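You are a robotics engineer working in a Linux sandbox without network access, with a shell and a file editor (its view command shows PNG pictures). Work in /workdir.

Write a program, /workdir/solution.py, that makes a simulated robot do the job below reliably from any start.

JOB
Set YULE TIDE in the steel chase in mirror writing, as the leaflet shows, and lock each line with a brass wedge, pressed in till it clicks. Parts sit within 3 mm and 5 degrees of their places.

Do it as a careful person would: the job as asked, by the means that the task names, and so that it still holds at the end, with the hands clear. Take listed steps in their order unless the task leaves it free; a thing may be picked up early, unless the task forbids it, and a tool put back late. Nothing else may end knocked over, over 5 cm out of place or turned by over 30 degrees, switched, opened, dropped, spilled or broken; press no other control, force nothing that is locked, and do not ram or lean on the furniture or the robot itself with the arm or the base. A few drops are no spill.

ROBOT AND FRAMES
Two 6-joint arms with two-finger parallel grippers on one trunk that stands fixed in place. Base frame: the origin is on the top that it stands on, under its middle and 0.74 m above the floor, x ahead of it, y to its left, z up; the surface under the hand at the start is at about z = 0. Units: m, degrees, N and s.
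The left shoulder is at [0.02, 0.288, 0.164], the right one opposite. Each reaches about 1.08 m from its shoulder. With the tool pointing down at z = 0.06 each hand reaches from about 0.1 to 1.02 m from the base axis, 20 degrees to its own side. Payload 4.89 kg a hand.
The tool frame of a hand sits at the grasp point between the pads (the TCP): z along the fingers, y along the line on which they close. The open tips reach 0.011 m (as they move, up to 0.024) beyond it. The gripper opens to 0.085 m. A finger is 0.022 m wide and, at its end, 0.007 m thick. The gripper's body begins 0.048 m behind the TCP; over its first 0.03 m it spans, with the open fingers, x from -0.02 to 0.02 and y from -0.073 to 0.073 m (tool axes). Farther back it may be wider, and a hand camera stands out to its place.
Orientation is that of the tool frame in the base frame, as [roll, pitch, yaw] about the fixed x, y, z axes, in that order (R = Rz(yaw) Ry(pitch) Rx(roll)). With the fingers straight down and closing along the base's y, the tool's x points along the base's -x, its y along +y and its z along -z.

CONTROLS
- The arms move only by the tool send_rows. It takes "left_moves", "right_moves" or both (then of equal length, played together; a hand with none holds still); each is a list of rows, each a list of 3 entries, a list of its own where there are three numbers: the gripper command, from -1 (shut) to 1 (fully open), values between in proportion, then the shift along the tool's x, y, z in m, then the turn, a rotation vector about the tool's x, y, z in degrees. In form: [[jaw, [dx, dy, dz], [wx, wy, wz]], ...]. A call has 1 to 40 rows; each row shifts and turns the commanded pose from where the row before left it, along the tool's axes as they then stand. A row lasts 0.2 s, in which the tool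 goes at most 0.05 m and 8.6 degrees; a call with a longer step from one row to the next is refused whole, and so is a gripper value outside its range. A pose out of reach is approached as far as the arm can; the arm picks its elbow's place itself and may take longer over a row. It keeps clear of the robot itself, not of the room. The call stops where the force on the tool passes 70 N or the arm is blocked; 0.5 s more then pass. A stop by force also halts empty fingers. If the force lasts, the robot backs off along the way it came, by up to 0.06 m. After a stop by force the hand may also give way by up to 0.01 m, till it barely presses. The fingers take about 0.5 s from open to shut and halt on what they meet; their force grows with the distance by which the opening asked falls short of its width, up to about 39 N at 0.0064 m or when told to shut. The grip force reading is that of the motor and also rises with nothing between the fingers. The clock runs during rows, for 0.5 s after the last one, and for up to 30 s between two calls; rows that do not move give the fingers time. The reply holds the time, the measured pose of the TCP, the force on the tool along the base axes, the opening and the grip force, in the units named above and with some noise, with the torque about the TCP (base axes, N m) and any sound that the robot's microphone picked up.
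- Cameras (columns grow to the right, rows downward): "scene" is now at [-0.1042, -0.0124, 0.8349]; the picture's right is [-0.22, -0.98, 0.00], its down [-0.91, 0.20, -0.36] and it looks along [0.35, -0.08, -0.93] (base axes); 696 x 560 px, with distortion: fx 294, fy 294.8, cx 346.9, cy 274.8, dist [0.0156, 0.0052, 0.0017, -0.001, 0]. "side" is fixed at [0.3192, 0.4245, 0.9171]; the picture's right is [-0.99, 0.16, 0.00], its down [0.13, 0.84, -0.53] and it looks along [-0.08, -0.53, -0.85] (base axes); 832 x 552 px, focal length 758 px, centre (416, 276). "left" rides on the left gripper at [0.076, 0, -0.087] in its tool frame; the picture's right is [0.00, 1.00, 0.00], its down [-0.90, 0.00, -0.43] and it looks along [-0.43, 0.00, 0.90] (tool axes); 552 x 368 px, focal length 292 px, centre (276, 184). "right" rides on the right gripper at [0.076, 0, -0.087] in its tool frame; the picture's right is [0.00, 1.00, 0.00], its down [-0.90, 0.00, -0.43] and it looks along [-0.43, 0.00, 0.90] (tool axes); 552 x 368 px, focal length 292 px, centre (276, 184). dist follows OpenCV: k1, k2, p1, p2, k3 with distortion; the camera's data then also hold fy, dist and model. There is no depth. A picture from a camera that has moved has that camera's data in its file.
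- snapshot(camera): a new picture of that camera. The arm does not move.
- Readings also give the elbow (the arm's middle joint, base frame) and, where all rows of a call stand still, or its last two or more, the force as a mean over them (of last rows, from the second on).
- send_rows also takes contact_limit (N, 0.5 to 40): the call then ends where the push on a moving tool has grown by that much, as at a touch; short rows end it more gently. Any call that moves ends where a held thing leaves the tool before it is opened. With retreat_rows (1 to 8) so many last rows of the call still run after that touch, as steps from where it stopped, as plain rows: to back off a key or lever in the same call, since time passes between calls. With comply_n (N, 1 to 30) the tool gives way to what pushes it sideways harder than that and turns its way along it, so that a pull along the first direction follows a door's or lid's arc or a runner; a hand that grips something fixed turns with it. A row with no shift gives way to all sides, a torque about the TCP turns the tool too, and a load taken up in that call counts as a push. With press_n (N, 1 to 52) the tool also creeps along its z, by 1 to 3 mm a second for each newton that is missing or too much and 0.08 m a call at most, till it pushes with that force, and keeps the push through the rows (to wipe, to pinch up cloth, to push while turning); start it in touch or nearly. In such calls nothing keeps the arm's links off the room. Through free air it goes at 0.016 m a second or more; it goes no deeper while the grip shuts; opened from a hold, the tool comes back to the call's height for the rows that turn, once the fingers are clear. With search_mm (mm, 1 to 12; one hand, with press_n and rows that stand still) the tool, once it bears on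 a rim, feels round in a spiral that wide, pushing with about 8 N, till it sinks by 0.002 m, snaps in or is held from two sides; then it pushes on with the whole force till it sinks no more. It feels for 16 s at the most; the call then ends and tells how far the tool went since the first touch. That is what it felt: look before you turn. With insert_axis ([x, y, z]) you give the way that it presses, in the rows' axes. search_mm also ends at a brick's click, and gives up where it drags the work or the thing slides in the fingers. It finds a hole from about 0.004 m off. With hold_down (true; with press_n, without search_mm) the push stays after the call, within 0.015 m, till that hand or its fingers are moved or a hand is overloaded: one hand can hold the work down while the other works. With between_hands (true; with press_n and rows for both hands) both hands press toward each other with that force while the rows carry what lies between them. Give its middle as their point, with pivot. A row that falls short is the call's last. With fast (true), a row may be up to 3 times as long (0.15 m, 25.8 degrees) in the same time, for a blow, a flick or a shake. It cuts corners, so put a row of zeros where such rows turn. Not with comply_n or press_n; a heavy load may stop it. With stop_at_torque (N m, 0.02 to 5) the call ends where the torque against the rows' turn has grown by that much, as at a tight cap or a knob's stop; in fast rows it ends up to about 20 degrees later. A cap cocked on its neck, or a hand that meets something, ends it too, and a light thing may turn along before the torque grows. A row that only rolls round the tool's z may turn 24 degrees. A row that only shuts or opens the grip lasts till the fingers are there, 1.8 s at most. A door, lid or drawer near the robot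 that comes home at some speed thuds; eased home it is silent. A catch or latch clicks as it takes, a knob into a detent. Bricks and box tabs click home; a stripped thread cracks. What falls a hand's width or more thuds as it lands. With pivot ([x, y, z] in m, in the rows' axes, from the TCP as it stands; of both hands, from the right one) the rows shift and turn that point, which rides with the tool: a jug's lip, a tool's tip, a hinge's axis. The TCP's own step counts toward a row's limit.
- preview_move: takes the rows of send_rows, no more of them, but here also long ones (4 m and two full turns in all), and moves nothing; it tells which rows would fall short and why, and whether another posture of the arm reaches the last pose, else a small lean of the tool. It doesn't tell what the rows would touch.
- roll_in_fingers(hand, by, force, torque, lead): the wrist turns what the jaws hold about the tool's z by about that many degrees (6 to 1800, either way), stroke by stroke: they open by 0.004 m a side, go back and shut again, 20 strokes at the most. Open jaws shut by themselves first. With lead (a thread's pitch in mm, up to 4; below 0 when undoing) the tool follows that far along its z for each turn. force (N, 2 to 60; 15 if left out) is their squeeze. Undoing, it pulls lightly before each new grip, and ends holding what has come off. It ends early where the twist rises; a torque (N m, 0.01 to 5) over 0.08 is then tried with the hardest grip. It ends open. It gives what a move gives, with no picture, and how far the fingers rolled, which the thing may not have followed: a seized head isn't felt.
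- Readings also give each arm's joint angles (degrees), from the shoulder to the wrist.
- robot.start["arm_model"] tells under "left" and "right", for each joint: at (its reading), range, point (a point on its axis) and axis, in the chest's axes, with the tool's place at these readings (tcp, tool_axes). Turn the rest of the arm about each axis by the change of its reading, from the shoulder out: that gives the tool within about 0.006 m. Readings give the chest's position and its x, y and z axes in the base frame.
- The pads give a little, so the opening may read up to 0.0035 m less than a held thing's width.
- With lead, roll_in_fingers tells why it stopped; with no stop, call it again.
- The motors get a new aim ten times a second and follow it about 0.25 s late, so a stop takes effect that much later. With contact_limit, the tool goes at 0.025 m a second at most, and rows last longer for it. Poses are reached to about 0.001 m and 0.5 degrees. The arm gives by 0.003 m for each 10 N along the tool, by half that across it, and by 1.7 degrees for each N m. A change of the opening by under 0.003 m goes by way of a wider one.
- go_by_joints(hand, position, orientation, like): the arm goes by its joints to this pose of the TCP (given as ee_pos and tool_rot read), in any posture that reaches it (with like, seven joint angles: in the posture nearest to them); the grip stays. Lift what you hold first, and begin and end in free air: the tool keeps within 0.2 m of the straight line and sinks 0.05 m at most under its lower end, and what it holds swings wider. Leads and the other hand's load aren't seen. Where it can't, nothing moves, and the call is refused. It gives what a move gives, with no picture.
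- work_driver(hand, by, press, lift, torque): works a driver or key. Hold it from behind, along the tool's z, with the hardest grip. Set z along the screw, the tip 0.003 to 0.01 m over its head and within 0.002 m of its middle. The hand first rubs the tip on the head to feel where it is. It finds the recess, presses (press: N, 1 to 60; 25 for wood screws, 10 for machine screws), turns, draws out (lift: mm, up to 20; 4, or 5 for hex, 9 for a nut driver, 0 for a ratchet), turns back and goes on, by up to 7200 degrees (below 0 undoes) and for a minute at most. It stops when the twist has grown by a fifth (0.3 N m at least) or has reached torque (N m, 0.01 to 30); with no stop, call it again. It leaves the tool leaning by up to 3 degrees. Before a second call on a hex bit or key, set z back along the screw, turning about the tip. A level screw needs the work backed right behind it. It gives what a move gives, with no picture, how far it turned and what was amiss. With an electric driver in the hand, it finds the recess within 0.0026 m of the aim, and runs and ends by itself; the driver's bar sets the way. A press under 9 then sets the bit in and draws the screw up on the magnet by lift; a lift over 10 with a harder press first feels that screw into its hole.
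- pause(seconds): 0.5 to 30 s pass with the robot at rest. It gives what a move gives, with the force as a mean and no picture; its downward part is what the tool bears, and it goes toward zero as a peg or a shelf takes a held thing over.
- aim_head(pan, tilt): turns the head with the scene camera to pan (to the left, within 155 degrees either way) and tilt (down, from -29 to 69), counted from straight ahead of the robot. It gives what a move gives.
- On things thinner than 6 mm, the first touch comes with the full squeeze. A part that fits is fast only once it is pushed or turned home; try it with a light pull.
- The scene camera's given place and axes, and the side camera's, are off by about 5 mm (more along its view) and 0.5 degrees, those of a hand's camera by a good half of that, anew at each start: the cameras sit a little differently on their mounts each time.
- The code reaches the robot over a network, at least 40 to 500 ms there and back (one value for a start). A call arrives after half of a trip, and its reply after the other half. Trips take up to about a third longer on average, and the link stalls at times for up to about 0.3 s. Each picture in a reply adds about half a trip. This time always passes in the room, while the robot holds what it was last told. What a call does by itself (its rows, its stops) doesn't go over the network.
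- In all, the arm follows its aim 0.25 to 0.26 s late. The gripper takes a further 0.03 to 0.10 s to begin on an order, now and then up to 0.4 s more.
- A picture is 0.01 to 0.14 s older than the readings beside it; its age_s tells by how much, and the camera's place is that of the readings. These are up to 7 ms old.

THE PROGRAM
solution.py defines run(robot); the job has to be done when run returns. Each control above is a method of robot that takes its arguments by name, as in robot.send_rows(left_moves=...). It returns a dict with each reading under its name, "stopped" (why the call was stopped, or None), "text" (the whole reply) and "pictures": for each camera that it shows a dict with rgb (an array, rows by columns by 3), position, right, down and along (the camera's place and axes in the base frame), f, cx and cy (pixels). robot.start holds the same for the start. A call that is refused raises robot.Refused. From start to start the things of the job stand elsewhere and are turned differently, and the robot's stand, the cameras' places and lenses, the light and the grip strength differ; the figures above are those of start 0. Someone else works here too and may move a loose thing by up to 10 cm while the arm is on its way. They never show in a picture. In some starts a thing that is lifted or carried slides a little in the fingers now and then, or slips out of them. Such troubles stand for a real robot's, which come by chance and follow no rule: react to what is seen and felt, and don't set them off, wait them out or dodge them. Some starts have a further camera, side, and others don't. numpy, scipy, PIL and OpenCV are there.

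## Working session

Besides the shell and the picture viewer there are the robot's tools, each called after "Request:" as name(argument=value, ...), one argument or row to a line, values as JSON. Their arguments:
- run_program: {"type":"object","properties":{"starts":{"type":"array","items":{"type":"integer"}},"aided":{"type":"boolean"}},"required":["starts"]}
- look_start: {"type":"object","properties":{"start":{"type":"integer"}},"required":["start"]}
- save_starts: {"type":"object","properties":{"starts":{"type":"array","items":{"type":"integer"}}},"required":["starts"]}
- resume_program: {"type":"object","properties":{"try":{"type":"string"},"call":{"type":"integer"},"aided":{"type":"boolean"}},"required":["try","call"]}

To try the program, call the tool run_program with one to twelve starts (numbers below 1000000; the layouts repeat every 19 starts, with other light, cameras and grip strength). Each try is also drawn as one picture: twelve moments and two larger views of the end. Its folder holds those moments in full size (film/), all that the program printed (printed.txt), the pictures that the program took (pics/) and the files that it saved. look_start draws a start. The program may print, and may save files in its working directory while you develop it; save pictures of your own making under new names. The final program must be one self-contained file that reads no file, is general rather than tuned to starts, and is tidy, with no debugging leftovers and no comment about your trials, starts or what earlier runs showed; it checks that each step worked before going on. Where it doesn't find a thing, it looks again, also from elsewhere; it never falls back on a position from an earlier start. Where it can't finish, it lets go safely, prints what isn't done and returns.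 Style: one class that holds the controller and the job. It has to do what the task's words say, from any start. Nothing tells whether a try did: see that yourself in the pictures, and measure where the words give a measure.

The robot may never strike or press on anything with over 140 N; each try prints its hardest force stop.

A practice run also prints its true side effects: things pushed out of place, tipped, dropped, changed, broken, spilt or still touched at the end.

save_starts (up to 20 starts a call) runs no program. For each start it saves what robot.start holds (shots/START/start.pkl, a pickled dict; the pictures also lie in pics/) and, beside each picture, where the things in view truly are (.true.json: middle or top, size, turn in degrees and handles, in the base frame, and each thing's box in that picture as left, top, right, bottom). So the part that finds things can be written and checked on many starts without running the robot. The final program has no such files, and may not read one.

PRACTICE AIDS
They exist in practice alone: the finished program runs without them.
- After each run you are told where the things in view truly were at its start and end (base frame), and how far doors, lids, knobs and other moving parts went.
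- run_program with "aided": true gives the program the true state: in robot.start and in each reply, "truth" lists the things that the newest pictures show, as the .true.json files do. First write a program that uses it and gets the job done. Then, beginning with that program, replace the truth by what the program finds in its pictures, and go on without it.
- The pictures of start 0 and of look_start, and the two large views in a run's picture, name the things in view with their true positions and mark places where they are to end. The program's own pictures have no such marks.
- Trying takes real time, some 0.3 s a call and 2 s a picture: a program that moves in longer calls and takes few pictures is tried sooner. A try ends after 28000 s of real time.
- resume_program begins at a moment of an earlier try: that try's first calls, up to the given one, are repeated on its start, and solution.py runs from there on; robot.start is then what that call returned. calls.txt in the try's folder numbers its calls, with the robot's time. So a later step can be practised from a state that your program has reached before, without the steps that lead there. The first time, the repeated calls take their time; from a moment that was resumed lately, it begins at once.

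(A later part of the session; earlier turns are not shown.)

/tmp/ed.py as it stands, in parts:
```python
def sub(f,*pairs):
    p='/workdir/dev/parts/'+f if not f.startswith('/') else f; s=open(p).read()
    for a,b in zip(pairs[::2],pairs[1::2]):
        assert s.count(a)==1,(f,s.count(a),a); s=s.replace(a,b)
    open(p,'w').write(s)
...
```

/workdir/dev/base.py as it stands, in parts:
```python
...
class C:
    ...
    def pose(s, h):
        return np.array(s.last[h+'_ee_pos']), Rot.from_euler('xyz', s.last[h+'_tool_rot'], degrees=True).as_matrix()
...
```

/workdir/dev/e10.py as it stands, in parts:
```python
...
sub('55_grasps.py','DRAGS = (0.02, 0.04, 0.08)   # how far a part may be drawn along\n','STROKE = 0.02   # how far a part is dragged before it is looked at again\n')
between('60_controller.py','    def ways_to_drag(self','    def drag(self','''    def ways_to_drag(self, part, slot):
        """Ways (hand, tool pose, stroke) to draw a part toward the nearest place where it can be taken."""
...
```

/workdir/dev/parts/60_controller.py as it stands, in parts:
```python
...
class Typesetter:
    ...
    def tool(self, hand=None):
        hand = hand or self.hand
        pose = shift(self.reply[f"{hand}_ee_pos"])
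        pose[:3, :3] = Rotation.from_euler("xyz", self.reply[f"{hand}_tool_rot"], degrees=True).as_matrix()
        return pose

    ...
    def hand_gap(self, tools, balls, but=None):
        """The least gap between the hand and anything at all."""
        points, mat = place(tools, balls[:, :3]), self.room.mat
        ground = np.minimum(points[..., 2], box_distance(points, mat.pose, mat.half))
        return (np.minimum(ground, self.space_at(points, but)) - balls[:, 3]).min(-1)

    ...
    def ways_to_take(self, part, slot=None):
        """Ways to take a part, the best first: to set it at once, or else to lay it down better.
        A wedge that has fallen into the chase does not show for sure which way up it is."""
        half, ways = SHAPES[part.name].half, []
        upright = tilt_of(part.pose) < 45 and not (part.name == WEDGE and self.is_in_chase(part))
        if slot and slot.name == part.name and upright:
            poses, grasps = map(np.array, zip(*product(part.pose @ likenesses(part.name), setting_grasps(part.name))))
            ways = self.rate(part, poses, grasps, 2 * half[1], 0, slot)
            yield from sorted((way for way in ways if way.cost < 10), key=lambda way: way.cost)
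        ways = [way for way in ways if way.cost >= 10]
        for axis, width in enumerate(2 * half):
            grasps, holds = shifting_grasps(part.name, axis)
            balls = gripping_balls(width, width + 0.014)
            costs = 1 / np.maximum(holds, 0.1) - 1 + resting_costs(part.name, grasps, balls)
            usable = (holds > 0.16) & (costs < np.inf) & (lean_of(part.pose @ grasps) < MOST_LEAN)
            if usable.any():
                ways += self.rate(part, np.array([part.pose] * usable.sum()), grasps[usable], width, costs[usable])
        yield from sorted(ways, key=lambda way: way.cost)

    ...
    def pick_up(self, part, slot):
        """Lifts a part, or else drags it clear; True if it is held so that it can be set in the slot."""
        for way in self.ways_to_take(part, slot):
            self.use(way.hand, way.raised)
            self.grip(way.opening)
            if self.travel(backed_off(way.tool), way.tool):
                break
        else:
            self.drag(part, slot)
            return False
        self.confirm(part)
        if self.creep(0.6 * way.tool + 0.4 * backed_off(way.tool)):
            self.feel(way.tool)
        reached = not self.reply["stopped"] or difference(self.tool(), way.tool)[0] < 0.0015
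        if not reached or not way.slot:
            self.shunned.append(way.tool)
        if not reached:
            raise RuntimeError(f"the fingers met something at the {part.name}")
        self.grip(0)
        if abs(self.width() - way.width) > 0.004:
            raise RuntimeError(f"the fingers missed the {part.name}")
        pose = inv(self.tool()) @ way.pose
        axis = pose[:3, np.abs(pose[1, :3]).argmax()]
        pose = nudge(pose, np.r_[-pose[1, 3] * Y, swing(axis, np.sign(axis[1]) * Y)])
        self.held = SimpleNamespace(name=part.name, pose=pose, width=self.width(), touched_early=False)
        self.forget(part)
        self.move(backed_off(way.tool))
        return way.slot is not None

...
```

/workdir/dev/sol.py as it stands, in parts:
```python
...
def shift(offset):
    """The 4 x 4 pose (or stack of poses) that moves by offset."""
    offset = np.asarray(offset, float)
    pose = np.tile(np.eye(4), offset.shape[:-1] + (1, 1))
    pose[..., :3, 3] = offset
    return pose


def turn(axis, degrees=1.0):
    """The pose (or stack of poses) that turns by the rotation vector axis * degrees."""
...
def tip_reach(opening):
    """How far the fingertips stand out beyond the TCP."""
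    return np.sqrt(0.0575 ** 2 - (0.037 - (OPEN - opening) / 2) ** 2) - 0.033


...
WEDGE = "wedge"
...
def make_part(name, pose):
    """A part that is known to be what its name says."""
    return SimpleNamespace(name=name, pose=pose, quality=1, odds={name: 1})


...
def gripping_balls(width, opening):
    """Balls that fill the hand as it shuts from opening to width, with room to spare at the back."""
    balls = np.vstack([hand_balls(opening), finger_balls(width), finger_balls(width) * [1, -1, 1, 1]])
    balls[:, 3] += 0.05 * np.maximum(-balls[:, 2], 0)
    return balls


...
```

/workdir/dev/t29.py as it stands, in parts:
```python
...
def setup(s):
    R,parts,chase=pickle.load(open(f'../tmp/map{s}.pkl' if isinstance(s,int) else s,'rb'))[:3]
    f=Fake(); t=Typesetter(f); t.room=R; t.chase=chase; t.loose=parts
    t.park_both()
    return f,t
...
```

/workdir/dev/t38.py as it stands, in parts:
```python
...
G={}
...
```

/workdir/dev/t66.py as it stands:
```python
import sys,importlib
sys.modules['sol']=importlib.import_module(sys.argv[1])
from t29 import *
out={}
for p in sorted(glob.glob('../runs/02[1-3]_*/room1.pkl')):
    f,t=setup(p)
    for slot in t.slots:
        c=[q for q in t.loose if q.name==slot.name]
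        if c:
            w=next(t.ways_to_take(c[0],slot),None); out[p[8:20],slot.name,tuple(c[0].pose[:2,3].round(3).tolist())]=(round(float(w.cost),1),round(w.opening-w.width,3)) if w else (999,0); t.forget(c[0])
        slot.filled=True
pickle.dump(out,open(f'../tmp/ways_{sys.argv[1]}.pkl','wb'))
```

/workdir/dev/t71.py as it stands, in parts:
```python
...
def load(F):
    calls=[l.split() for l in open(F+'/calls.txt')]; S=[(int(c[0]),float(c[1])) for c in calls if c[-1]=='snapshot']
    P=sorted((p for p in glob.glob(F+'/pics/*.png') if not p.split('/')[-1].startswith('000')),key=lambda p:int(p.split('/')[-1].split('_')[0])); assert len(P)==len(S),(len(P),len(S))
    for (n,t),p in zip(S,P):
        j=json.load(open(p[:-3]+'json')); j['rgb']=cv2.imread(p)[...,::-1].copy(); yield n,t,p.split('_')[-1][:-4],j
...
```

View /workdir/tmp/m.png

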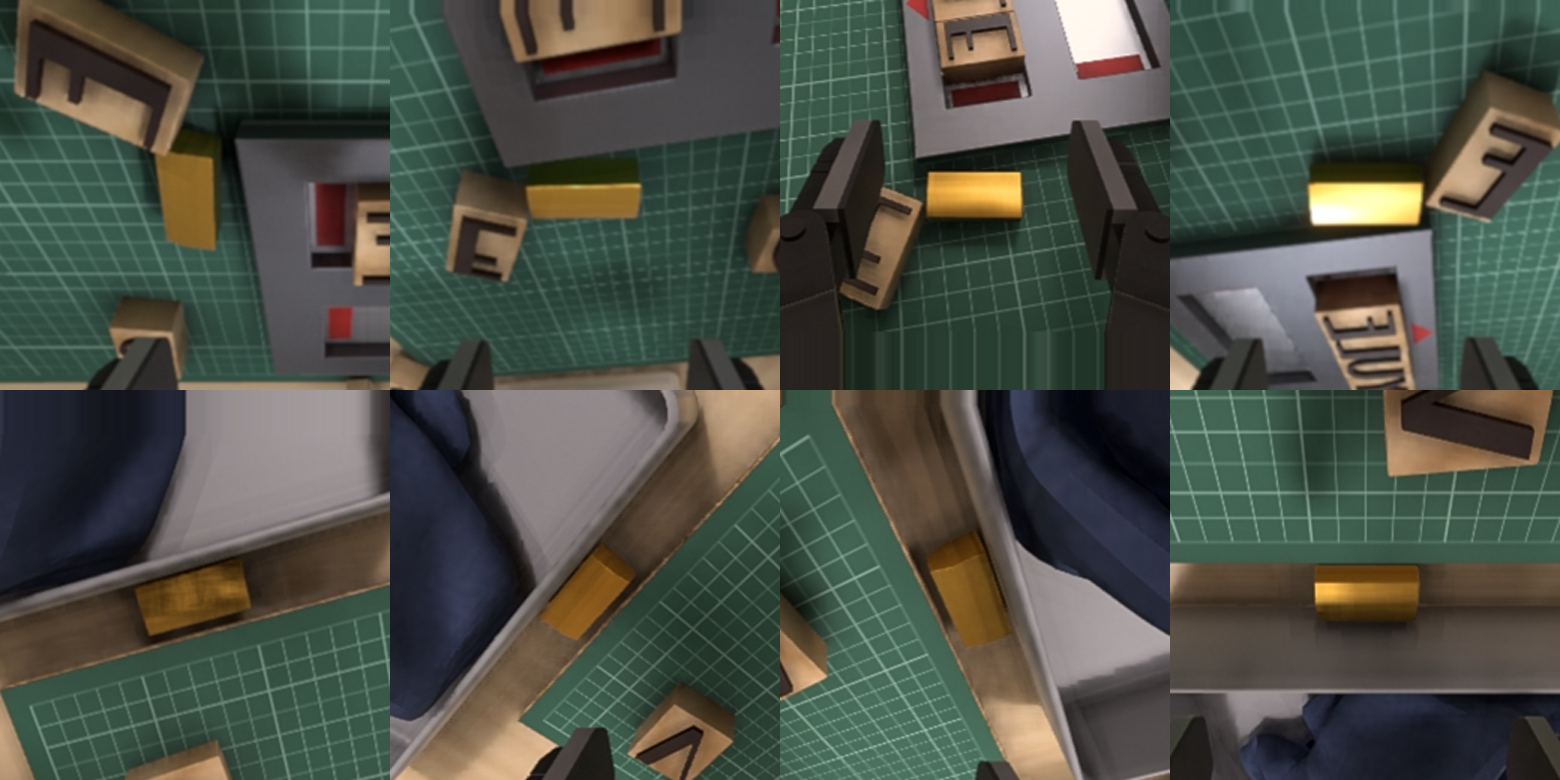

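```bash
cd /workdir/dev; export OMP_NUM_THREADS=1 OPENBLAS_NUM_THREADS=1; cp sol.py sol_032.py; python - <<'E'
from ed import *
sub('60_controller.py',
'''            costs = 1 / np.maximum(holds, 0.1) - 1 + resting_costs''',
'''            costs = 2 / np.maximum(holds, 0.1) - 2 + resting_costs''',
'''        if not reached:
            raise RuntimeError(f"the fingers met''',
'''        if not reached:
            self.loose = []
            raise RuntimeError(f"the fingers met''')
E
./build.sh; (python t66.py sol & python t66.py sol_032; wait); python - <<'E'
import pickle
a,b=(pickle.load(open(f'/workdir/tmp/ways_{n}.pkl','rb')) for n in('sol_032','sol'))
print(len(a),[(k,a[k],b[k]) for k in a if a[k]!=b[k]])
E
cat > t77.py <<'E'
import sys,importlib
sys.modules['sol']=importlib.import_module(sys.argv[1])
from t29 import *
for p in('../runs/032_start226/room1.pkl','../runs/032_start232/room1.pkl'):
    f,t=setup(p); out=[]
    for slot in t.slots:
        for sgn in(1,-1):
            if slot.name==WEDGE: continue
            part=make_part(slot.name,t.chase@shift([-0.006,0.001*sgn,0.0055])@slot.pose@turn(X,15.5*sgn))
            w=next(t.ways_to_take(part,slot),None); G=inv(w.pose)@w.tool@shift(tip_reach(w.width)*Z)
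            out.append('%s c%.1f ax%d d%.1f g%.1f'%(slot.name,w.cost,np.abs(G[:3,1]).argmax(),8.5-G[2,3]*1e3,1e3*t.hand_gap(w.tool,gripping_balls(w.width,w.opening),part)))
        slot.filled=True
    print(*out,sep=' | ')
E
python t77.py sol_032; python t77.py sol
```

```text
1582 sol.py
360 [(('021_start122', 'wedge', (0.216, -0.41)), (27.3, np.float64(0.014)), (28.7, np.float64(0.014))), (('021_start123', 'wedge', (0.307, -0.35)), (23.8, np.float64(0.014)), (24.3, np.float64(0.014))), (('021_start127', 'wedge', (0.195, -0.16)), (19.6, np.float64(0.008)), (20.7, np.float64(0.008))), (('021_start132', 'U', (0.096, -0.284)), (11.8, np.float64(0.014)), (12.1, np.float64(0.014))), (('021_start132', 'L', (0.136, 0.121)), (15.2, np.float64(0.014)), (16.7, np.float64(0.014))), (('021_start132', 'T', (0.213, -0.398)), (13.5, np.float64(0.014)), (13.7, np.float64(0.014))), (('022_start130', 'wedge', (0.146, -0.136)), (17.8, np.float64(0.014)), (19.1, np.float64(0.014))), (('022_start135', 'I', (0.195, 0.176)), (19.7, np.float64(0.014)), (21.0, np.float64(0.014))), (('022_start137', 'wedge', (0.326, -0.305)), (17.9, np.float64(0.014)), (20.0, np.float64(0.008))), (('022_start141', 'wedge', (0.215, -0.409)), (26.7, np.float64(0.008)), (27.2, np.float64(0.008))), (('023_start142', 'wedge', (0.159, -0.269)), (12.1, np.float64(0.014)), (12.3, np.float64(0.014))), (('023_start142', 'T', (0.142, -0.175)), (12.6, np.float64(0.014)), (13.5, np.float64(0.014))), (('023_start142', 'wedge', (0.309, -0.354)), (27.6, np.float64(0.014)), (30.3, np.float64(0.014))), (('023_start146', 'wedge', (0.195, -0.161)), (19.6, np.float64(0.008)), (20.7, np.float64(0.008))), (('023_start149', 'wedge', (0.145, -0.135)), (17.9, np.float64(0.014)), (19.2, np.float64(0.014))), (('023_start151', 'U', (0.094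, -0.285)), (11.9, np.float64(0.014)), (12.1, np.float64(0.014))), (('023_start151', 'L', (0.135, 0.12)), (15.3, np.float64(0.014)), (17.0, np.float64(0.014))), (('023_start151', 'T', (0.212, -0.399)), (14.5, np.float64(0.014)), (15.4, np.float64(0.014)))]
Y c4.8 ax1 d7.5 g0.3 | Y c4.8 ax1 d7.5 g0.3 | U c4.6 ax1 d7.5 g0.3 | U c4.6 ax1 d7.5 g0.3 | L c4.5 ax1 d7.5 g0.3 | L c4.5 ax1 d7.5 g0.3 | E c4.3 ax1 d7.5 g0.3 | E c4.3 ax1 d7.5 g0.3 | T c4.7 ax1 d7.5 g0.3 | T c4.7 ax1 d7.5 g0.3 | I c4.6 ax1 d7.5 g0.3 | I c4.6 ax1 d7.5 g0.3 | D c4.5 ax1 d7.5 g0.3 | D c4.5 ax1 d7.5 g0.3 | E c4.4 ax1 d7.5 g0.3 | E c4.4 ax1 d7.5 g0.3
Y c4.5 ax1 d7.5 g0.3 | Y c4.5 ax1 d7.5 g0.3 | U c4.3 ax1 d7.5 g0.3 | U c4.3 ax1 d7.5 g0.3 | L c4.3 ax1 d7.5 g0.3 | L c4.3 ax1 d7.5 g0.3 | E c4.3 ax1 d7.5 g0.3 | E c4.3 ax1 d7.5 g0.3 | T c4.5 ax1 d7.5 g0.3 | T c4.5 ax1 d7.5 g0.3 | I c4.7 ax1 d7.5 g0.3 | I c4.3 ax1 d7.5 g0.3 | D c4.7 ax1 d7.5 g0.3 | D c4.3 ax1 d7.5 g0.3 | E c4.3 ax1 d7.5 g0.3 | E c4.3 ax1 d7.5 g0.3
Y c4.8 ax1 d7.5 g0.3 | Y c4.8 ax1 d7.5 g0.3 | U c4.6 ax1 d7.5 g0.3 | U c4.6 ax1 d7.5 g0.3 | L c4.5 ax1 d7.5 g0.3 | L c4.5 ax1 d7.5 g0.3 | E c4.3 ax1 d7.5 g0.3 | E c4.3 ax1 d7.5 g0.3 | T c4.7 ax1 d7.5 g0.3 | T c4.7 ax1 d7.5 g0.3 | I c4.6 ax1 d7.5 g0.3 | I c4.6 ax1 d7.5 g0.3 | D c4.5 ax1 d7.5 g0.3 | D c4.5 ax1 d7.5 g0.3 | E c4.4 ax1 d7.5 g0.3 | E c4.4 ax1 d7.5 g0.3
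Y c4.5 ax1 d7.5 g0.3 | Y c4.5 ax1 d7.5 g0.3 | U c4.3 ax1 d7.5 g0.3 | U c4.3 ax1 d7.5 g0.3 | L c4.3 ax1 d7.5 g0.3 | L c4.3 ax1 d7.5 g0.3 | E c4.3 ax1 d7.5 g0.3 | E c4.3 ax1 d7.5 g0.3 | T c4.5 ax1 d7.5 g0.3 | T c4.5 ax1 d7.5 g0.3 | I c4.7 ax1 d7.5 g0.3 | I c4.3 ax1 d7.5 g0.3 | D c4.7 ax1 d7.5 g0.3 | D c4.3 ax1 d7.5 g0.3 | E c4.3 ax1 d7.5 g0.3 | E c4.3 ax1 d7.5 g0.3
```

```bash
cd /workdir/dev; export OMP_NUM_THREADS=1 OPENBLAS_NUM_THREADS=1; sed -i 's/t.ways_to_take(part,slot)/t.ways_to_take(part)/' t77.py; python t77.py sol_032; python t77.py sol
```

```text
Y c10.5 ax0 d12.1 g5.6 | Y c10.5 ax0 d11.5 g5.3 | U c13.4 ax1 d2.5 g5.2 | U c13.4 ax1 d2.5 g5.2 | L c13.4 ax1 d2.5 g5.2 | L c13.4 ax1 d2.5 g5.2 | E c13.3 ax1 d2.5 g5.2 | E c13.3 ax1 d2.5 g5.2 | T c10.5 ax0 d12.1 g5.6 | T c10.5 ax0 d11.5 g5.3 | I c14.7 ax1 d5.5 g2.0 | I c14.7 ax1 d5.5 g2.0 | D c13.3 ax1 d2.5 g5.2 | D c13.8 ax1 d5.5 g2.3 | E c13.3 ax1 d2.5 g5.2 | E c13.6 ax1 d5.5 g2.3
Y c10.2 ax0 d11.5 g5.3 | Y c10.2 ax0 d12.1 g5.6 | U c13.1 ax1 d2.5 g5.2 | U c13.1 ax1 d2.5 g5.2 | L c13.3 ax1 d2.5 g5.2 | L c13.3 ax1 d2.5 g5.2 | E c13.3 ax1 d2.5 g5.2 | E c13.3 ax1 d2.5 g5.2 | T c10.2 ax0 d11.5 g5.3 | T c10.2 ax0 d12.1 g5.6 | I c14.8 ax1 d5.5 g2.0 | I c14.4 ax1 d5.5 g2.0 | D c13.4 ax1 d2.5 g5.2 | D c13.6 ax1 d5.5 g2.3 | E c13.3 ax1 d2.5 g5.2 | E c13.6 ax1 d5.5 g2.3
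Y c10.5 ax0 d12.1 g5.6 | Y c10.5 ax0 d11.5 g5.3 | U c14.7 ax1 d5.5 g2.3 | U c14.7 ax1 d5.5 g2.3 | L c14.6 ax1 d5.5 g2.3 | L c14.6 ax1 d5.5 g2.3 | E c14.5 ax1 d5.5 g2.3 | E c14.5 ax1 d5.5 g2.3 | T c10.5 ax0 d12.1 g5.6 | T c10.5 ax0 d11.5 g5.3 | I c16.0 ax1 d5.5 g2.0 | I c16.0 ax1 d5.5 g2.0 | D c14.6 ax1 d5.5 g2.3 | D c14.6 ax1 d5.5 g2.3 | E c14.5 ax1 d5.5 g2.3 | E c14.5 ax1 d5.5 g2.3
Y c10.2 ax0 d11.5 g5.3 | Y c10.2 ax0 d12.1 g5.6 | U c14.5 ax1 d5.5 g2.3 | U c14.5 ax1 d5.5 g2.3 | L c14.4 ax1 d5.5 g2.3 | L c14.4 ax1 d5.5 g2.3 | E c14.4 ax1 d5.5 g2.3 | E c14.4 ax1 d5.5 g2.3 | T c10.2 ax0 d11.5 g5.3 | T c10.2 ax0 d12.1 g5.6 | I c16.2 ax1 d5.5 g2.0 | I c15.8 ax1 d5.5 g2.0 | D c14.7 ax1 d5.5 g2.3 | D c14.4 ax1 d5.5 g2.3 | E c14.4 ax1 d5.5 g2.3 | E c14.4 ax1 d5.5 g2.3
```

```bash
cd /workdir/dev; awk 'length>120{print FNR": "length}' sol.py; cp sol.py sol_033.py; cp -r parts parts_033; cp sol.py ../solution.py; md5sum ../solution.py; diff sol_031.py sol.py
```

```text
b3180c10eda98fc46867fd64f7445c2c  ../solution.py
1218c1218
<                     needed = 2 + (tilt_of(part.pose) > 5) + 2 * (tilt_of(part.pose) > 45)
---
>                     needed = 2 + (tilt_of(part.pose) > 5) + 2 * (tilt_of(part.pose) > 45 or self.is_in_chase(part))
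1327c1327
<             costs = 1 / np.maximum(holds, 0.1) - 1 + resting_costs(part.name, grasps, balls)
---
>             costs = 2 / np.maximum(holds, 0.1) - 2 + resting_costs(part.name, grasps, balls)
1388a1389
>             self.loose = []
```

Request:
run_program(
  starts=[236,237,238,239,240,241,242,243,244,245,246,247],
)

```text
start 236: the program ran to its end; ended at 1670 s after 1015 calls; force stops 0; side effects: none; picture: runs/033_start236/film.png
truly, at the start (base frame, m): letter y block middle [0.434, -0.05, 0.021], turned -83.0 degrees; letter u block middle [0.24, -0.314, 0.021], turned -159.0 degrees; letter l block middle [0.197, -0.167, 0.012], turned -166.0 degrees; letter e block middle [0.428, -0.225, 0.021], turned 173.0 degrees; letter t block middle [0.207, 0.053, 0.018], turned -98.0 degrees; letter i block middle [0.468, 0.143, 0.021], turned 159.0 degrees; letter d block middle [0.203, 0.151, 0.018], turned -30.0 degrees; letter e block middle [0.392, 0.146, 0.021], turned 79.0 degrees; brass wedge middle [0.444, -0.13, 0.019], turned -26.0 degrees; brass wedge middle [0.217, -0.409, 0.008], turned 83.0 degrees; blue t-shirt middle [0.459, -0.51, 0.038]; red t-shirt middle [0.45, 0.329, 0.039]; letter v block middle [0.45, -0.325, 0.021], turned -85.0 degrees; white shirt tray middle [0.455, 0.325, 0.025], turned -90.0 degrees; grey shirt tray middle [0.455, -0.515, 0.025], turned -90.0 degrees; type leaflet middle [0.625, -0.095, 0.133], turned -90.0 degrees
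truly, at the end (base frame, m): letter y block middle [0.354, -0.145, 0.024], turned -90.0 degrees; letter u block middle [0.354, -0.113, 0.024], turned -90.0 degrees; letter l block middle [0.354, -0.086, 0.024], turned -90.0 degrees; letter e block middle [0.354, -0.06, 0.024], turned -90.0 degrees; letter t block middle [0.286, -0.141, 0.024], turned -90.0 degrees; letter i block middle [0.286, -0.12, 0.024], turned -90.0 degrees; letter d block middle [0.286, -0.096, 0.024], turned -90.0 degrees; letter e block middle [0.286, -0.065, 0.024], turned -90.0 degrees; brass wedge middle [0.354, -0.038, 0.022], turned -90.0 degrees; brass wedge middle [0.286, -0.043, 0.022], turned -90.0 degrees; red t-shirt middle [0.45, 0.329, 0.039]; blue t-shirt middle [0.459, -0.51, 0.038]; white shirt tray middle [0.455, 0.325, 0.025], turned -90.0 degrees; grey shirt tray middle [0.455, -0.515, 0.025], turned -90.0 degrees; letter v block middle [0.45, -0.325, 0.021], turned -85.0 degrees; letter f block middle [0.37, -0.245, 0.021], turned -87.0 degrees
Setback: the L slipped out of the fingers.
Setback: the I slipped out of the fingers.
Both lines are set and locked.

start 237: the program ran to its end; ended at 1360 s after 959 calls; force stops 0; side effects: none; picture: runs/033_start237/film.png
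truly, at the start (base frame, m): letter y block middle [0.434, -0.028, 0.021], turned 16.0 degrees; letter u block middle [0.41, -0.14, 0.021], turned -134.0 degrees; letter l block middle [0.153, -0.016, 0.018], turned -110.0 degrees; letter e block middle [0.415, -0.195, 0.021], turned -95.0 degrees; letter t block middle [0.142, -0.174, 0.012], turned -21.0 degrees; letter i block middle [0.151, 0.213, 0.012], turned 13.0 degrees; letter d block middle [0.432, 0.12, 0.021], turned 85.0 degrees; letter e block middle [0.167, 0.122, 0.021], turned -167.0 degrees; brass wedge middle [0.159, -0.267, 0.017], turned -60.0 degrees; brass wedge middle [0.309, -0.352, 0.008], turned 90.0 degrees; blue t-shirt middle [0.409, -0.46, 0.038]; letter v block middle [0.4, -0.275, 0.021], turned -85.0 degrees; grey shirt tray middle [0.405, -0.466, 0.025], turned -90.0 degrees; type leaflet middle [0.578, -0.033, 0.133], turned -90.0 degrees; letter f block middle [0.32, -0.195, 0.021], turned -87.0 degrees; type project board middle [0.315, -0.045, 0.005], turned -90.0 degrees
truly, at the end (base frame, m): letter y block middle [0.304, -0.095, 0.024], turned -90.0 degrees; letter u block middle [0.304, -0.063, 0.024], turned -90.0 degrees; letter l block middle [0.304, -0.036, 0.024], turned -90.0 degrees; letter e block middle [0.304, -0.01, 0.024], turned -90.0 degrees; letter t block middle [0.236, -0.091, 0.024], turned -90.0 degrees; letter i block middle [0.236, -0.069, 0.024], turned -90.0 degrees; letter d block middle [0.236, -0.046, 0.024], turned -90.0 degrees; letter e block middle [0.236, -0.014, 0.024], turned -90.0 degrees; brass wedge middle [0.304, 0.013, 0.022], turned -91.0 degrees; brass wedge middle [0.236, 0.008, 0.022], turned -90.0 degrees; red t-shirt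 middle [0.4, 0.379, 0.039]; blue t-shirt middle [0.409, -0.46, 0.038]; white shirt tray middle [0.405, 0.375, 0.025], turned -90.0 degrees; grey shirt tray middle [0.405, -0.466, 0.025], turned -90.0 degrees; letter v block middle [0.4, -0.275, 0.021], turned -85.0 degrees; letter f block middle [0.32, -0.195, 0.021], turned -87.0 degrees
Setback: the fingers missed the U.
Both lines are set and locked.

start 238: the program ran to its end; ended at 1091 s after 662 calls; force stops 0; side effects: none; picture: runs/033_start238/film.png
truly, at the start (base frame, m): letter y block middle [0.202, 0.142, 0.017], turned -34.0 degrees; letter u block middle [0.237, -0.254, 0.021], turned 111.0 degrees; letter l block middle [0.453, 0.15, 0.021], turned 19.0 degrees; letter e block middle [0.314, -0.2, 0.021], turned 163.0 degrees; letter t block middle [0.184, -0.019, 0.012], turned 50.0 degrees; letter i block middle [0.445, 0.254, 0.021], turned 156.0 degrees; letter d block middle [0.334, 0.256, 0.021], turned 177.0 degrees; letter e block middle [0.365, 0.193, 0.021], turned 92.0 degrees; brass wedge middle [0.488, -0.015, 0.019], turned -160.0 degrees; brass wedge middle [0.16, -0.304, 0.01], turned 89.0 degrees; type leaflet middle [0.625, 0.005, 0.133], turned -90.0 degrees; letter v block middle [0.45, -0.225, 0.021], turned -85.0 degrees; letter f block middle [0.37, -0.145, 0.021], turned -87.0 degrees; type project board middle [0.365, 0.005, 0.005], turned -90.0 degrees; red t-shirt middle [0.45, 0.429, 0.039]; steel type chase middle [0.32, 0.005, 0.016], turned -90.0 degrees
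truly, at the end (base frame, m): letter y block middle [0.354, -0.045, 0.024], turned -90.0 degrees; letter u block middle [0.354, -0.013, 0.024], turned -90.0 degrees; letter l block middle [0.354, 0.014, 0.024], turned -90.0 degrees; letter e block middle [0.354, 0.04, 0.024], turned -90.0 degrees; letter t block middle [0.286, -0.041, 0.024], turned -90.0 degrees; letter i block middle [0.286, -0.02, 0.024], turned -90.0 degrees; letter d block middle [0.286, 0.004, 0.024], turned -90.0 degrees; letter e block middle [0.286, 0.036, 0.024], turned -90.0 degrees; brass wedge middle [0.286, 0.057, 0.022], turned -90.0 degrees; brass wedge middle [0.354, 0.062, 0.022], turned 90.0 degrees; red t-shirt middle [0.45, 0.429, 0.039]; blue t-shirt middle [0.459, -0.41, 0.038]; white shirt tray middle [0.455, 0.425, 0.025], turned -90.0 degrees; letter v block middle [0.45, -0.225, 0.021], turned -85.0 degrees; grey shirt tray middle [0.455, -0.415, 0.025], turned -90.0 degrees; letter f block middle [0.37, -0.145, 0.021], turned -87.0 degrees
Setback: the arm was stopped on its way.
Both lines are set and locked.

start 239: the program ran to its end; ended at 1114 s after 662 calls; force stops 0; side effects: none; picture: runs/033_start239/film.png
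truly, at the start (base frame, m): letter y block middle [0.394, 0.053, 0.021], turned 22.0 degrees; letter u block middle [0.197, -0.36, 0.017], turned -141.0 degrees; letter l block middle [0.373, 0.2, 0.021], turned 162.0 degrees; letter e block middle [0.135, -0.136, 0.012], turned -114.0 degrees; letter t block middle [0.421, -0.041, 0.021], turned 148.0 degrees; letter i block middle [0.453, 0.23, 0.021], turned 34.0 degrees; letter d block middle [0.32, 0.078, 0.021], turned -108.0 degrees; letter e block middle [0.238, 0.246, 0.021], turned 120.0 degrees; brass wedge middle [0.249, -0.206, 0.019], turned 21.0 degrees; brass wedge middle [0.129, -0.263, 0.01], turned -137.0 degrees; type leaflet middle [0.575, -0.045, 0.133], turned -90.0 degrees; letter v block middle [0.4, -0.275, 0.021], turned -85.0 degrees; red t-shirt middle [0.4, 0.379, 0.039]; white shirt tray middle [0.405, 0.375, 0.025], turned -90.0 degrees; letter f block middle [0.32, -0.195, 0.021], turned -87.0 degrees; blue t-shirt middle [0.409, -0.46, 0.038]
truly, at the end (base frame, m): letter y block middle [0.304, -0.095, 0.024], turned -90.0 degrees; letter u block middle [0.304, -0.063, 0.024], turned -90.0 degrees; letter l block middle [0.304, -0.036, 0.024], turned -90.0 degrees; letter e block middle [0.236, -0.015, 0.024], turned -90.0 degrees; letter t block middle [0.236, -0.091, 0.024], turned -90.0 degrees; letter i block middle [0.236, -0.07, 0.024], turned -90.0 degrees; letter d block middle [0.236, -0.046, 0.024], turned -90.0 degrees; letter e block middle [0.304, -0.01, 0.024], turned -90.0 degrees; brass wedge middle [0.236, 0.007, 0.022], turned 90.0 degrees; brass wedge middle [0.304, 0.012, 0.022], turned -90.0 degrees; red t-shirt middle [0.4, 0.379, 0.039]; blue t-shirt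 middle [0.409, -0.46, 0.038]; white shirt tray middle [0.405, 0.375, 0.025], turned -90.0 degrees; grey shirt tray middle [0.405, -0.465, 0.025], turned -90.0 degrees; letter v block middle [0.4, -0.275, 0.021], turned -85.0 degrees; letter f block middle [0.32, -0.195, 0.021], turned -87.0 degrees
Both lines are set and locked.

start 240: the program ran to its end; ended at 1080 s after 826 calls; force stops 0; side effects: none; picture: runs/033_start240/film.png
truly, at the start (base frame, m): letter y block middle [0.437, 0.086, 0.021], turned 77.0 degrees; letter u block middle [0.306, -0.268, 0.021], turned 118.0 degrees; letter l block middle [0.178, 0.276, 0.021], turned -37.0 degrees; letter e block middle [0.372, -0.281, 0.021], turned -92.0 degrees; letter t block middle [0.112, -0.085, 0.012], turned -69.0 degrees; letter i block middle [0.14, 0.049, 0.012], turned -43.0 degrees; letter d block middle [0.451, 0.282, 0.021], turned -139.0 degrees; letter e block middle [0.375, 0.279, 0.021], turned -168.0 degrees; brass wedge middle [0.33, 0.129, 0.019], turned 116.0 degrees; brass wedge middle [0.432, -0.076, 0.019], turned -94.0 degrees; red t-shirt middle [0.4, 0.429, 0.039]; type leaflet middle [0.575, 0.005, 0.133], turned -90.0 degrees; white shirt tray middle [0.405, 0.425, 0.025], turned -90.0 degrees; letter v block middle [0.4, -0.225, 0.021], turned -85.0 degrees; letter f block middle [0.32, -0.145, 0.021], turned -87.0 degrees; type project board middle [0.315, 0.005, 0.005], turned -90.0 degrees
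truly, at the end (base frame, m): letter y block middle [0.304, -0.045, 0.024], turned -90.0 degrees; letter u block middle [0.304, -0.013, 0.024], turned -90.0 degrees; letter l block middle [0.304, 0.014, 0.024], turned -90.0 degrees; letter e block middle [0.236, 0.035, 0.024], turned -90.0 degrees; letter t block middle [0.236, -0.041, 0.024], turned -90.0 degrees; letter i block middle [0.236, -0.02, 0.024], turned 90.0 degrees; letter d block middle [0.236, 0.004, 0.024], turned -90.0 degrees; letter e block middle [0.304, 0.04, 0.024], turned -90.0 degrees; brass wedge middle [0.304, 0.062, 0.022], turned -90.0 degrees; brass wedge middle [0.236, 0.057, 0.022], turned 90.0 degrees; red t-shirt middle [0.4, 0.429, 0.039]; blue t-shirt middle [0.409, -0.41, 0.038]; white shirt tray middle [0.405, 0.425, 0.025], turned -90.0 degrees; grey shirt tray middle [0.405, -0.415, 0.025], turned -90.0 degrees; letter v block middle [0.4, -0.225, 0.021], turned -85.0 degrees; letter f block middle [0.32, -0.145, 0.021], turned -87.0 degrees
Setback: the Y slipped out of the fingers.
Both lines are set and locked.

start 241: the program ran to its end; ended at 1029 s after 696 calls; force stops 0; side effects: none; picture: runs/033_start241/film.png
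truly, at the start (base frame, m): letter y block middle [0.276, 0.236, 0.012], turned 98.0 degrees; letter u block middle [0.463, -0.274, 0.021], turned 88.0 degrees; letter l block middle [0.429, -0.105, 0.021], turned 32.0 degrees; letter e block middle [0.445, -0.185, 0.021], turned 45.0 degrees; letter t block middle [0.207, -0.226, 0.018], turned 171.0 degrees; letter i block middle [0.483, 0.108, 0.021], turned 74.0 degrees; letter d block middle [0.179, -0.007, 0.012], turned -15.0 degrees; letter e block middle [0.456, -0.01, 0.021], turned 173.0 degrees; brass wedge middle [0.195, -0.161, 0.008], turned -173.0 degrees; brass wedge middle [0.282, -0.222, 0.019], turned -85.0 degrees; type leaflet middle [0.625, -0.095, 0.133], turned -90.0 degrees; blue t-shirt middle [0.459, -0.51, 0.038]; grey shirt tray middle [0.455, -0.515, 0.025], turned -90.0 degrees; letter v block middle [0.45, -0.325, 0.021], turned -85.0 degrees; red t-shirt middle [0.45, 0.329, 0.039]; white shirt tray middle [0.455, 0.325, 0.025], turned -90.0 degrees
truly, at the end (base frame, m): letter y block middle [0.354, -0.145, 0.024], turned -90.0 degrees; letter u block middle [0.354, -0.113, 0.024], turned -90.0 degrees; letter l block middle [0.354, -0.086, 0.024], turned -90.0 degrees; letter e block middle [0.354, -0.06, 0.024], turned -90.0 degrees; letter t block middle [0.286, -0.141, 0.024], turned -90.0 degrees; letter i block middle [0.286, -0.119, 0.024], turned -90.0 degrees; letter d block middle [0.286, -0.096, 0.024], turned -90.0 degrees; letter e block middle [0.286, -0.065, 0.024], turned -90.0 degrees; brass wedge middle [0.354, -0.037, 0.022], turned -90.0 degrees; brass wedge middle [0.286, -0.042, 0.022], turned 90.0 degrees; red t-shirt middle [0.45, 0.329, 0.039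]; blue t-shirt middle [0.459, -0.51, 0.038]; white shirt tray middle [0.455, 0.325, 0.025], turned -90.0 degrees; grey shirt tray middle [0.455, -0.515, 0.025], turned -90.0 degrees; letter v block middle [0.45, -0.325, 0.021], turned -85.0 degrees; letter f block middle [0.37, -0.245, 0.021], turned -87.0 degrees
Both lines are set and locked.

start 242: the program ran to its end; ended at 1223 s after 853 calls; force stops 0; side effects: none; picture: runs/033_start242/film.png
truly, at the start (base frame, m): letter y block middle [0.349, 0.172, 0.021], turned 20.0 degrees; letter u block middle [0.152, -0.204, 0.012], turned -132.0 degrees; letter l block middle [0.41, 0.145, 0.021], turned -126.0 degrees; letter e block middle [0.467, -0.088, 0.021], turned 108.0 degrees; letter t block middle [0.479, 0.094, 0.021], turned 110.0 degrees; letter i block middle [0.343, 0.291, 0.021], turned 171.0 degrees; letter d block middle [0.274, 0.267, 0.021], turned 179.0 degrees; letter e block middle [0.22, 0.148, 0.021], turned 99.0 degrees; brass wedge middle [0.247, -0.233, 0.019], turned -53.0 degrees; brass wedge middle [0.223, -0.14, 0.019], turned -19.0 degrees; type leaflet middle [0.625, 0.005, 0.133], turned -90.0 degrees; red t-shirt middle [0.45, 0.429, 0.039]; letter v block middle [0.45, -0.225, 0.021], turned -85.0 degrees; letter f block middle [0.37, -0.145, 0.021], turned -87.0 degrees; white shirt tray middle [0.455, 0.425, 0.025], turned -90.0 degrees; type project board middle [0.365, 0.005, 0.005], turned -90.0 degrees
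truly, at the end (base frame, m): letter y block middle [0.354, -0.045, 0.024], turned -90.0 degrees; letter u block middle [0.354, -0.013, 0.024], turned -90.0 degrees; letter l block middle [0.354, 0.014, 0.024], turned -90.0 degrees; letter e block middle [0.286, 0.035, 0.024], turned -90.0 degrees; letter t block middle [0.286, -0.041, 0.024], turned -90.0 degrees; letter i block middle [0.286, -0.019, 0.024], turned -90.0 degrees; letter d block middle [0.286, 0.004, 0.024], turned -90.0 degrees; letter e block middle [0.354, 0.04, 0.024], turned -90.0 degrees; brass wedge middle [0.286, 0.057, 0.022], turned -90.0 degrees; brass wedge middle [0.354, 0.063, 0.022], turned -90.0 degrees; red t-shirt middle [0.45, 0.429, 0.039]; blue t-shirt middle [0.459, -0.409, 0.038]; grey shirt tray middle [0.455, -0.415, 0.025], turned -90.0 degrees; white shirt tray middle [0.455, 0.425, 0.025], turned -90.0 degrees; letter v block middle [0.45, -0.225, 0.021], turned -85.0 degrees; letter f block middle [0.37, -0.145, 0.021], turned -87.0 degrees
Setback: the fingers missed the E.
Setback: the E slipped out of the fingers.
Both lines are set and locked.

start 243: the program ran to its end; ended at 1122 s after 770 calls; force stops 0; side effects: none; picture: runs/033_start243/film.png
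truly, at the start (base frame, m): letter y block middle [0.24, 0.277, 0.021], turned -171.0 degrees; letter u block middle [0.437, -0.06, 0.021], turned -92.0 degrees; letter l block middle [0.489, 0.281, 0.021], turned 71.0 degrees; letter e block middle [0.355, -0.212, 0.021], turned 135.0 degrees; letter t block middle [0.276, -0.231, 0.021], turned 2.0 degrees; letter i block middle [0.369, 0.228, 0.021], turned -61.0 degrees; letter d block middle [0.202, 0.002, 0.017], turned 179.0 degrees; letter e block middle [0.24, 0.219, 0.021], turned 73.0 degrees; brass wedge middle [0.247, -0.288, 0.019], turned 91.0 degrees; brass wedge middle [0.431, 0.004, 0.019], turned 144.0 degrees; blue t-shirt middle [0.459, -0.409, 0.038]; letter v block middle [0.45, -0.225, 0.021], turned -85.0 degrees; grey shirt tray middle [0.455, -0.415, 0.025], turned -90.0 degrees; red t-shirt middle [0.45, 0.429, 0.039]; type leaflet middle [0.625, 0.005, 0.133], turned -90.0 degrees; white shirt tray middle [0.455, 0.425, 0.025], turned -90.0 degrees
truly, at the end (base frame, m): letter y block middle [0.354, -0.045, 0.024], turned -90.0 degrees; letter u block middle [0.353, -0.013, 0.024], turned -90.0 degrees; letter l block middle [0.353, 0.015, 0.024], turned -90.0 degrees; letter e block middle [0.285, 0.035, 0.024], turned -90.0 degrees; letter t block middle [0.285, -0.041, 0.024], turned -90.0 degrees; letter i block middle [0.286, -0.02, 0.024], turned -90.0 degrees; letter d block middle [0.286, 0.004, 0.024], turned -90.0 degrees; letter e block middle [0.353, 0.041, 0.024], turned -90.0 degrees; brass wedge middle [0.353, 0.063, 0.022], turned -90.0 degrees; brass wedge middle [0.285, 0.057, 0.022], turned -90.0 degrees; red t-shirt middle [0.45, 0.429, 0.039]; blue t-shirt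 middle [0.459, -0.409, 0.038]; white shirt tray middle [0.455, 0.425, 0.025], turned -90.0 degrees; grey shirt tray middle [0.455, -0.415, 0.025], turned -90.0 degrees; letter v block middle [0.45, -0.225, 0.021], turned -85.0 degrees; letter f block middle [0.37, -0.145, 0.021], turned -87.0 degrees
Setback: the fingers missed the E.
Both lines are set and locked.

start 244: the program ran to its end; ended at 1076 s after 782 calls; force stops 0; side effects: none; picture: runs/033_start244/film.png
truly, at the start (base frame, m): letter y block middle [0.335, 0.251, 0.021], turned -114.0 degrees; letter u block middle [0.289, -0.274, 0.021], turned -95.0 degrees; letter l block middle [0.166, 0.258, 0.021], turned -174.0 degrees; letter e block middle [0.277, -0.206, 0.021], turned 95.0 degrees; letter t block middle [0.088, 0.017, 0.012], turned -29.0 degrees; letter i block middle [0.414, 0.057, 0.021], turned 73.0 degrees; letter d block middle [0.232, 0.317, 0.017], turned 49.0 degrees; letter e block middle [0.136, 0.117, 0.012], turned -9.0 degrees; brass wedge middle [0.142, -0.076, 0.01], turned 17.0 degrees; brass wedge middle [0.146, -0.136, 0.008], turned 3.0 degrees; type leaflet middle [0.58, -0.019, 0.133], turned -90.0 degrees; red t-shirt middle [0.4, 0.429, 0.039]; type project board middle [0.315, 0.005, 0.005], turned -90.0 degrees; steel type chase middle [0.27, 0.005, 0.016], turned -90.0 degrees; white shirt tray middle [0.405, 0.425, 0.025], turned -90.0 degrees; letter p block middle [0.23, 0.155, 0.021], turned -96.0 degrees
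truly, at the end (base frame, m): letter y block middle [0.303, -0.045, 0.024], turned -90.0 degrees; letter u block middle [0.304, -0.013, 0.024], turned -90.0 degrees; letter l block middle [0.304, 0.014, 0.024], turned -90.0 degrees; letter e block middle [0.304, 0.04, 0.024], turned -90.0 degrees; letter t block middle [0.236, -0.041, 0.024], turned -90.0 degrees; letter i block middle [0.236, -0.019, 0.024], turned -90.0 degrees; letter d block middle [0.235, 0.004, 0.024], turned -90.0 degrees; letter e block middle [0.236, 0.035, 0.024], turned -90.0 degrees; brass wedge middle [0.236, 0.058, 0.022], turned -90.0 degrees; brass wedge middle [0.304, 0.063, 0.022], turned 90.0 degrees; blue t-shirt middle [0.409, -0.41, 0.038]; red t-shirt middle [0.4, 0.429, 0.039]; grey shirt tray middle [0.405, -0.415, 0.025], turned -90.0 degrees; white shirt tray middle [0.405, 0.425, 0.025], turned -90.0 degrees; letter v block middle [0.4, -0.225, 0.021], turned -85.0 degrees; letter f block middle [0.32, -0.145, 0.021], turned -87.0 degrees
Setback: the E is not in its place.
Both lines are set and locked.

start 245: the program ran to its end; ended at 916 s after 665 calls; force stops 0; side effects: none; picture: runs/033_start245/film.png
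truly, at the start (base frame, m): letter y block middle [0.115, 0.159, 0.012], turned -25.0 degrees; letter u block middle [0.198, -0.304, 0.021], turned 68.0 degrees; letter l block middle [0.078, 0.071, 0.012], turned -137.0 degrees; letter e block middle [0.335, -0.328, 0.021], turned 141.0 degrees; letter t block middle [0.431, 0.04, 0.021], turned 62.0 degrees; letter i block middle [0.287, 0.215, 0.021], turned 57.0 degrees; letter d block middle [0.385, -0.033, 0.021], turned 158.0 degrees; letter e block middle [0.387, 0.17, 0.021], turned 131.0 degrees; brass wedge middle [0.448, -0.134, 0.019], turned 163.0 degrees; brass wedge middle [0.237, -0.192, 0.019], turned 13.0 degrees; type leaflet middle [0.575, -0.045, 0.133], turned -90.0 degrees; letter v block middle [0.4, -0.275, 0.021], turned -85.0 degrees; red t-shirt middle [0.4, 0.379, 0.039]; white shirt tray middle [0.405, 0.375, 0.025], turned -90.0 degrees; letter f block middle [0.32, -0.195, 0.021], turned -87.0 degrees; blue t-shirt middle [0.409, -0.46, 0.038]
truly, at the end (base frame, m): letter y block middle [0.304, -0.095, 0.024], turned -90.0 degrees; letter u block middle [0.304, -0.063, 0.024], turned -90.0 degrees; letter l block middle [0.304, -0.036, 0.024], turned -90.0 degrees; letter e block middle [0.236, -0.015, 0.024], turned -90.0 degrees; letter t block middle [0.236, -0.091, 0.024], turned -90.0 degrees; letter i block middle [0.236, -0.069, 0.024], turned 90.0 degrees; letter d block middle [0.236, -0.046, 0.024], turned -90.0 degrees; letter e block middle [0.304, -0.01, 0.024], turned -90.0 degrees; brass wedge middle [0.304, 0.013, 0.022], turned 90.0 degrees; brass wedge middle [0.236, 0.008, 0.022], turned 90.0 degrees; red t-shirt middle [0.4, 0.379, 0.039]; blue t-shirt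 middle [0.409, -0.46, 0.038]; white shirt tray middle [0.405, 0.375, 0.025], turned -90.0 degrees; grey shirt tray middle [0.405, -0.465, 0.025], turned -90.0 degrees; letter v block middle [0.4, -0.275, 0.021], turned -85.0 degrees; letter f block middle [0.32, -0.195, 0.021], turned -87.0 degrees
Both lines are set and locked.

start 246: the program ran to its end; ended at 1728 s after 1081 calls; force stops 0; side effects: none; picture: runs/033_start246/film.png
truly, at the start (base frame, m): letter y block middle [0.434, -0.072, 0.021], turned 117.0 degrees; letter u block middle [0.094, -0.284, 0.012], turned 12.0 degrees; letter l block middle [0.135, 0.121, 0.012], turned -118.0 degrees; letter e block middle [0.403, -0.181, 0.021], turned 176.0 degrees; letter t block middle [0.211, -0.398, 0.018], turned -66.0 degrees; letter i block middle [0.255, 0.121, 0.021], turned -59.0 degrees; letter d block middle [0.309, 0.033, 0.021], turned 176.0 degrees; letter e block middle [0.414, 0.175, 0.021], turned -141.0 degrees; brass wedge middle [0.21, -0.296, 0.019], turned 27.0 degrees; brass wedge middle [0.131, -0.105, 0.01], turned -89.0 degrees; type leaflet middle [0.575, -0.095, 0.133], turned -90.0 degrees; type project board middle [0.315, -0.095, 0.005], turned -90.0 degrees; steel type chase middle [0.27, -0.095, 0.016], turned -90.0 degrees; letter f block middle [0.32, -0.245, 0.021], turned -87.0 degrees; blue t-shirt middle [0.409, -0.509, 0.038]; letter p block middle [0.23, 0.055, 0.021], turned -96.0 degrees
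truly, at the end (base frame, m): letter y block middle [0.304, -0.145, 0.024], turned -90.0 degrees; letter u block middle [0.304, -0.113, 0.024], turned -90.0 degrees; letter l block middle [0.304, -0.085, 0.024], turned -90.0 degrees; letter e block middle [0.304, -0.06, 0.024], turned -90.0 degrees; letter t block middle [0.236, -0.141, 0.024], turned -90.0 degrees; letter i block middle [0.236, -0.119, 0.024], turned 90.0 degrees; letter d block middle [0.236, -0.096, 0.024], turned -90.0 degrees; letter e block middle [0.236, -0.064, 0.024], turned -90.0 degrees; brass wedge middle [0.236, -0.042, 0.022], turned 90.0 degrees; brass wedge middle [0.304, -0.037, 0.022], turned -90.0 degrees; red t-shirt middle [0.4, 0.329, 0.039]; blue t-shirt middle [0.409, -0.509, 0.038]; white shirt tray middle [0.405, 0.325, 0.025], turned -90.0 degrees; grey shirt tray middle [0.405, -0.515, 0.025], turned -90.0 degrees; letter v block middle [0.4, -0.325, 0.021], turned -85.0 degrees; letter f block middle [0.32, -0.245, 0.021], turned -87.0 degrees
Setback: the L is not in its place.
Setback: there is no way to take the T.
Setback: there is no way to take the T.
Both lines are set and locked.

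start 247: the program ran to its end; ended at 998 s after 673 calls; force stops 0; side effects: none; picture: runs/033_start247/film.png
truly, at the start (base frame, m): letter y block middle [0.149, 0.223, 0.017], turned 54.0 degrees; letter u block middle [0.287, -0.31, 0.021], turned -178.0 degrees; letter l block middle [0.15, -0.062, 0.017], turned -93.0 degrees; letter e block middle [0.219, -0.287, 0.021], turned -126.0 degrees; letter t block middle [0.42, -0.107, 0.021], turned -5.0 degrees; letter i block middle [0.148, 0.035, 0.016], turned 47.0 degrees; letter d block middle [0.398, 0.088, 0.021], turned 54.0 degrees; letter e block middle [0.078, 0.111, 0.012], turned 127.0 degrees; brass wedge middle [0.238, -0.412, 0.01], turned -171.0 degrees; brass wedge middle [0.129, -0.197, 0.01], turned 91.0 degrees; type leaflet middle [0.578, 0.007, 0.133], turned -89.0 degrees; letter v block middle [0.4, -0.275, 0.021], turned -85.0 degrees; blue t-shirt middle [0.409, -0.46, 0.038]; grey shirt tray middle [0.405, -0.465, 0.025], turned -90.0 degrees; letter f block middle [0.32, -0.195, 0.021], turned -87.0 degrees; red t-shirt middle [0.4, 0.379, 0.039]
truly, at the end (base frame, m): letter y block middle [0.304, -0.095, 0.024], turned -90.0 degrees; letter u block middle [0.304, -0.063, 0.024], turned -90.0 degrees; letter l block middle [0.304, -0.036, 0.024], turned -90.0 degrees; letter e block middle [0.236, -0.015, 0.024], turned -90.0 degrees; letter t block middle [0.236, -0.091, 0.024], turned -90.0 degrees; letter i block middle [0.236, -0.069, 0.024], turned 90.0 degrees; letter d block middle [0.236, -0.046, 0.024], turned -90.0 degrees; letter e block middle [0.304, -0.009, 0.024], turned -90.0 degrees; brass wedge middle [0.236, 0.008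, 0.022], turned 90.0 degrees; brass wedge middle [0.304, 0.013, 0.022], turned 90.0 degrees; blue t-shirt middle [0.409, -0.46, 0.038]; red t-shirt middle [0.4, 0.379, 0.039]; grey shirt tray middle [0.405, -0.465, 0.025], turned -90.0 degrees; white shirt tray middle [0.405, 0.375, 0.025], turned -90.0 degrees; letter v block middle [0.4, -0.275, 0.021], turned -85.0 degrees; letter f block middle [0.32, -0.195, 0.021], turned -87.0 degrees
Both lines are set and locked.
```

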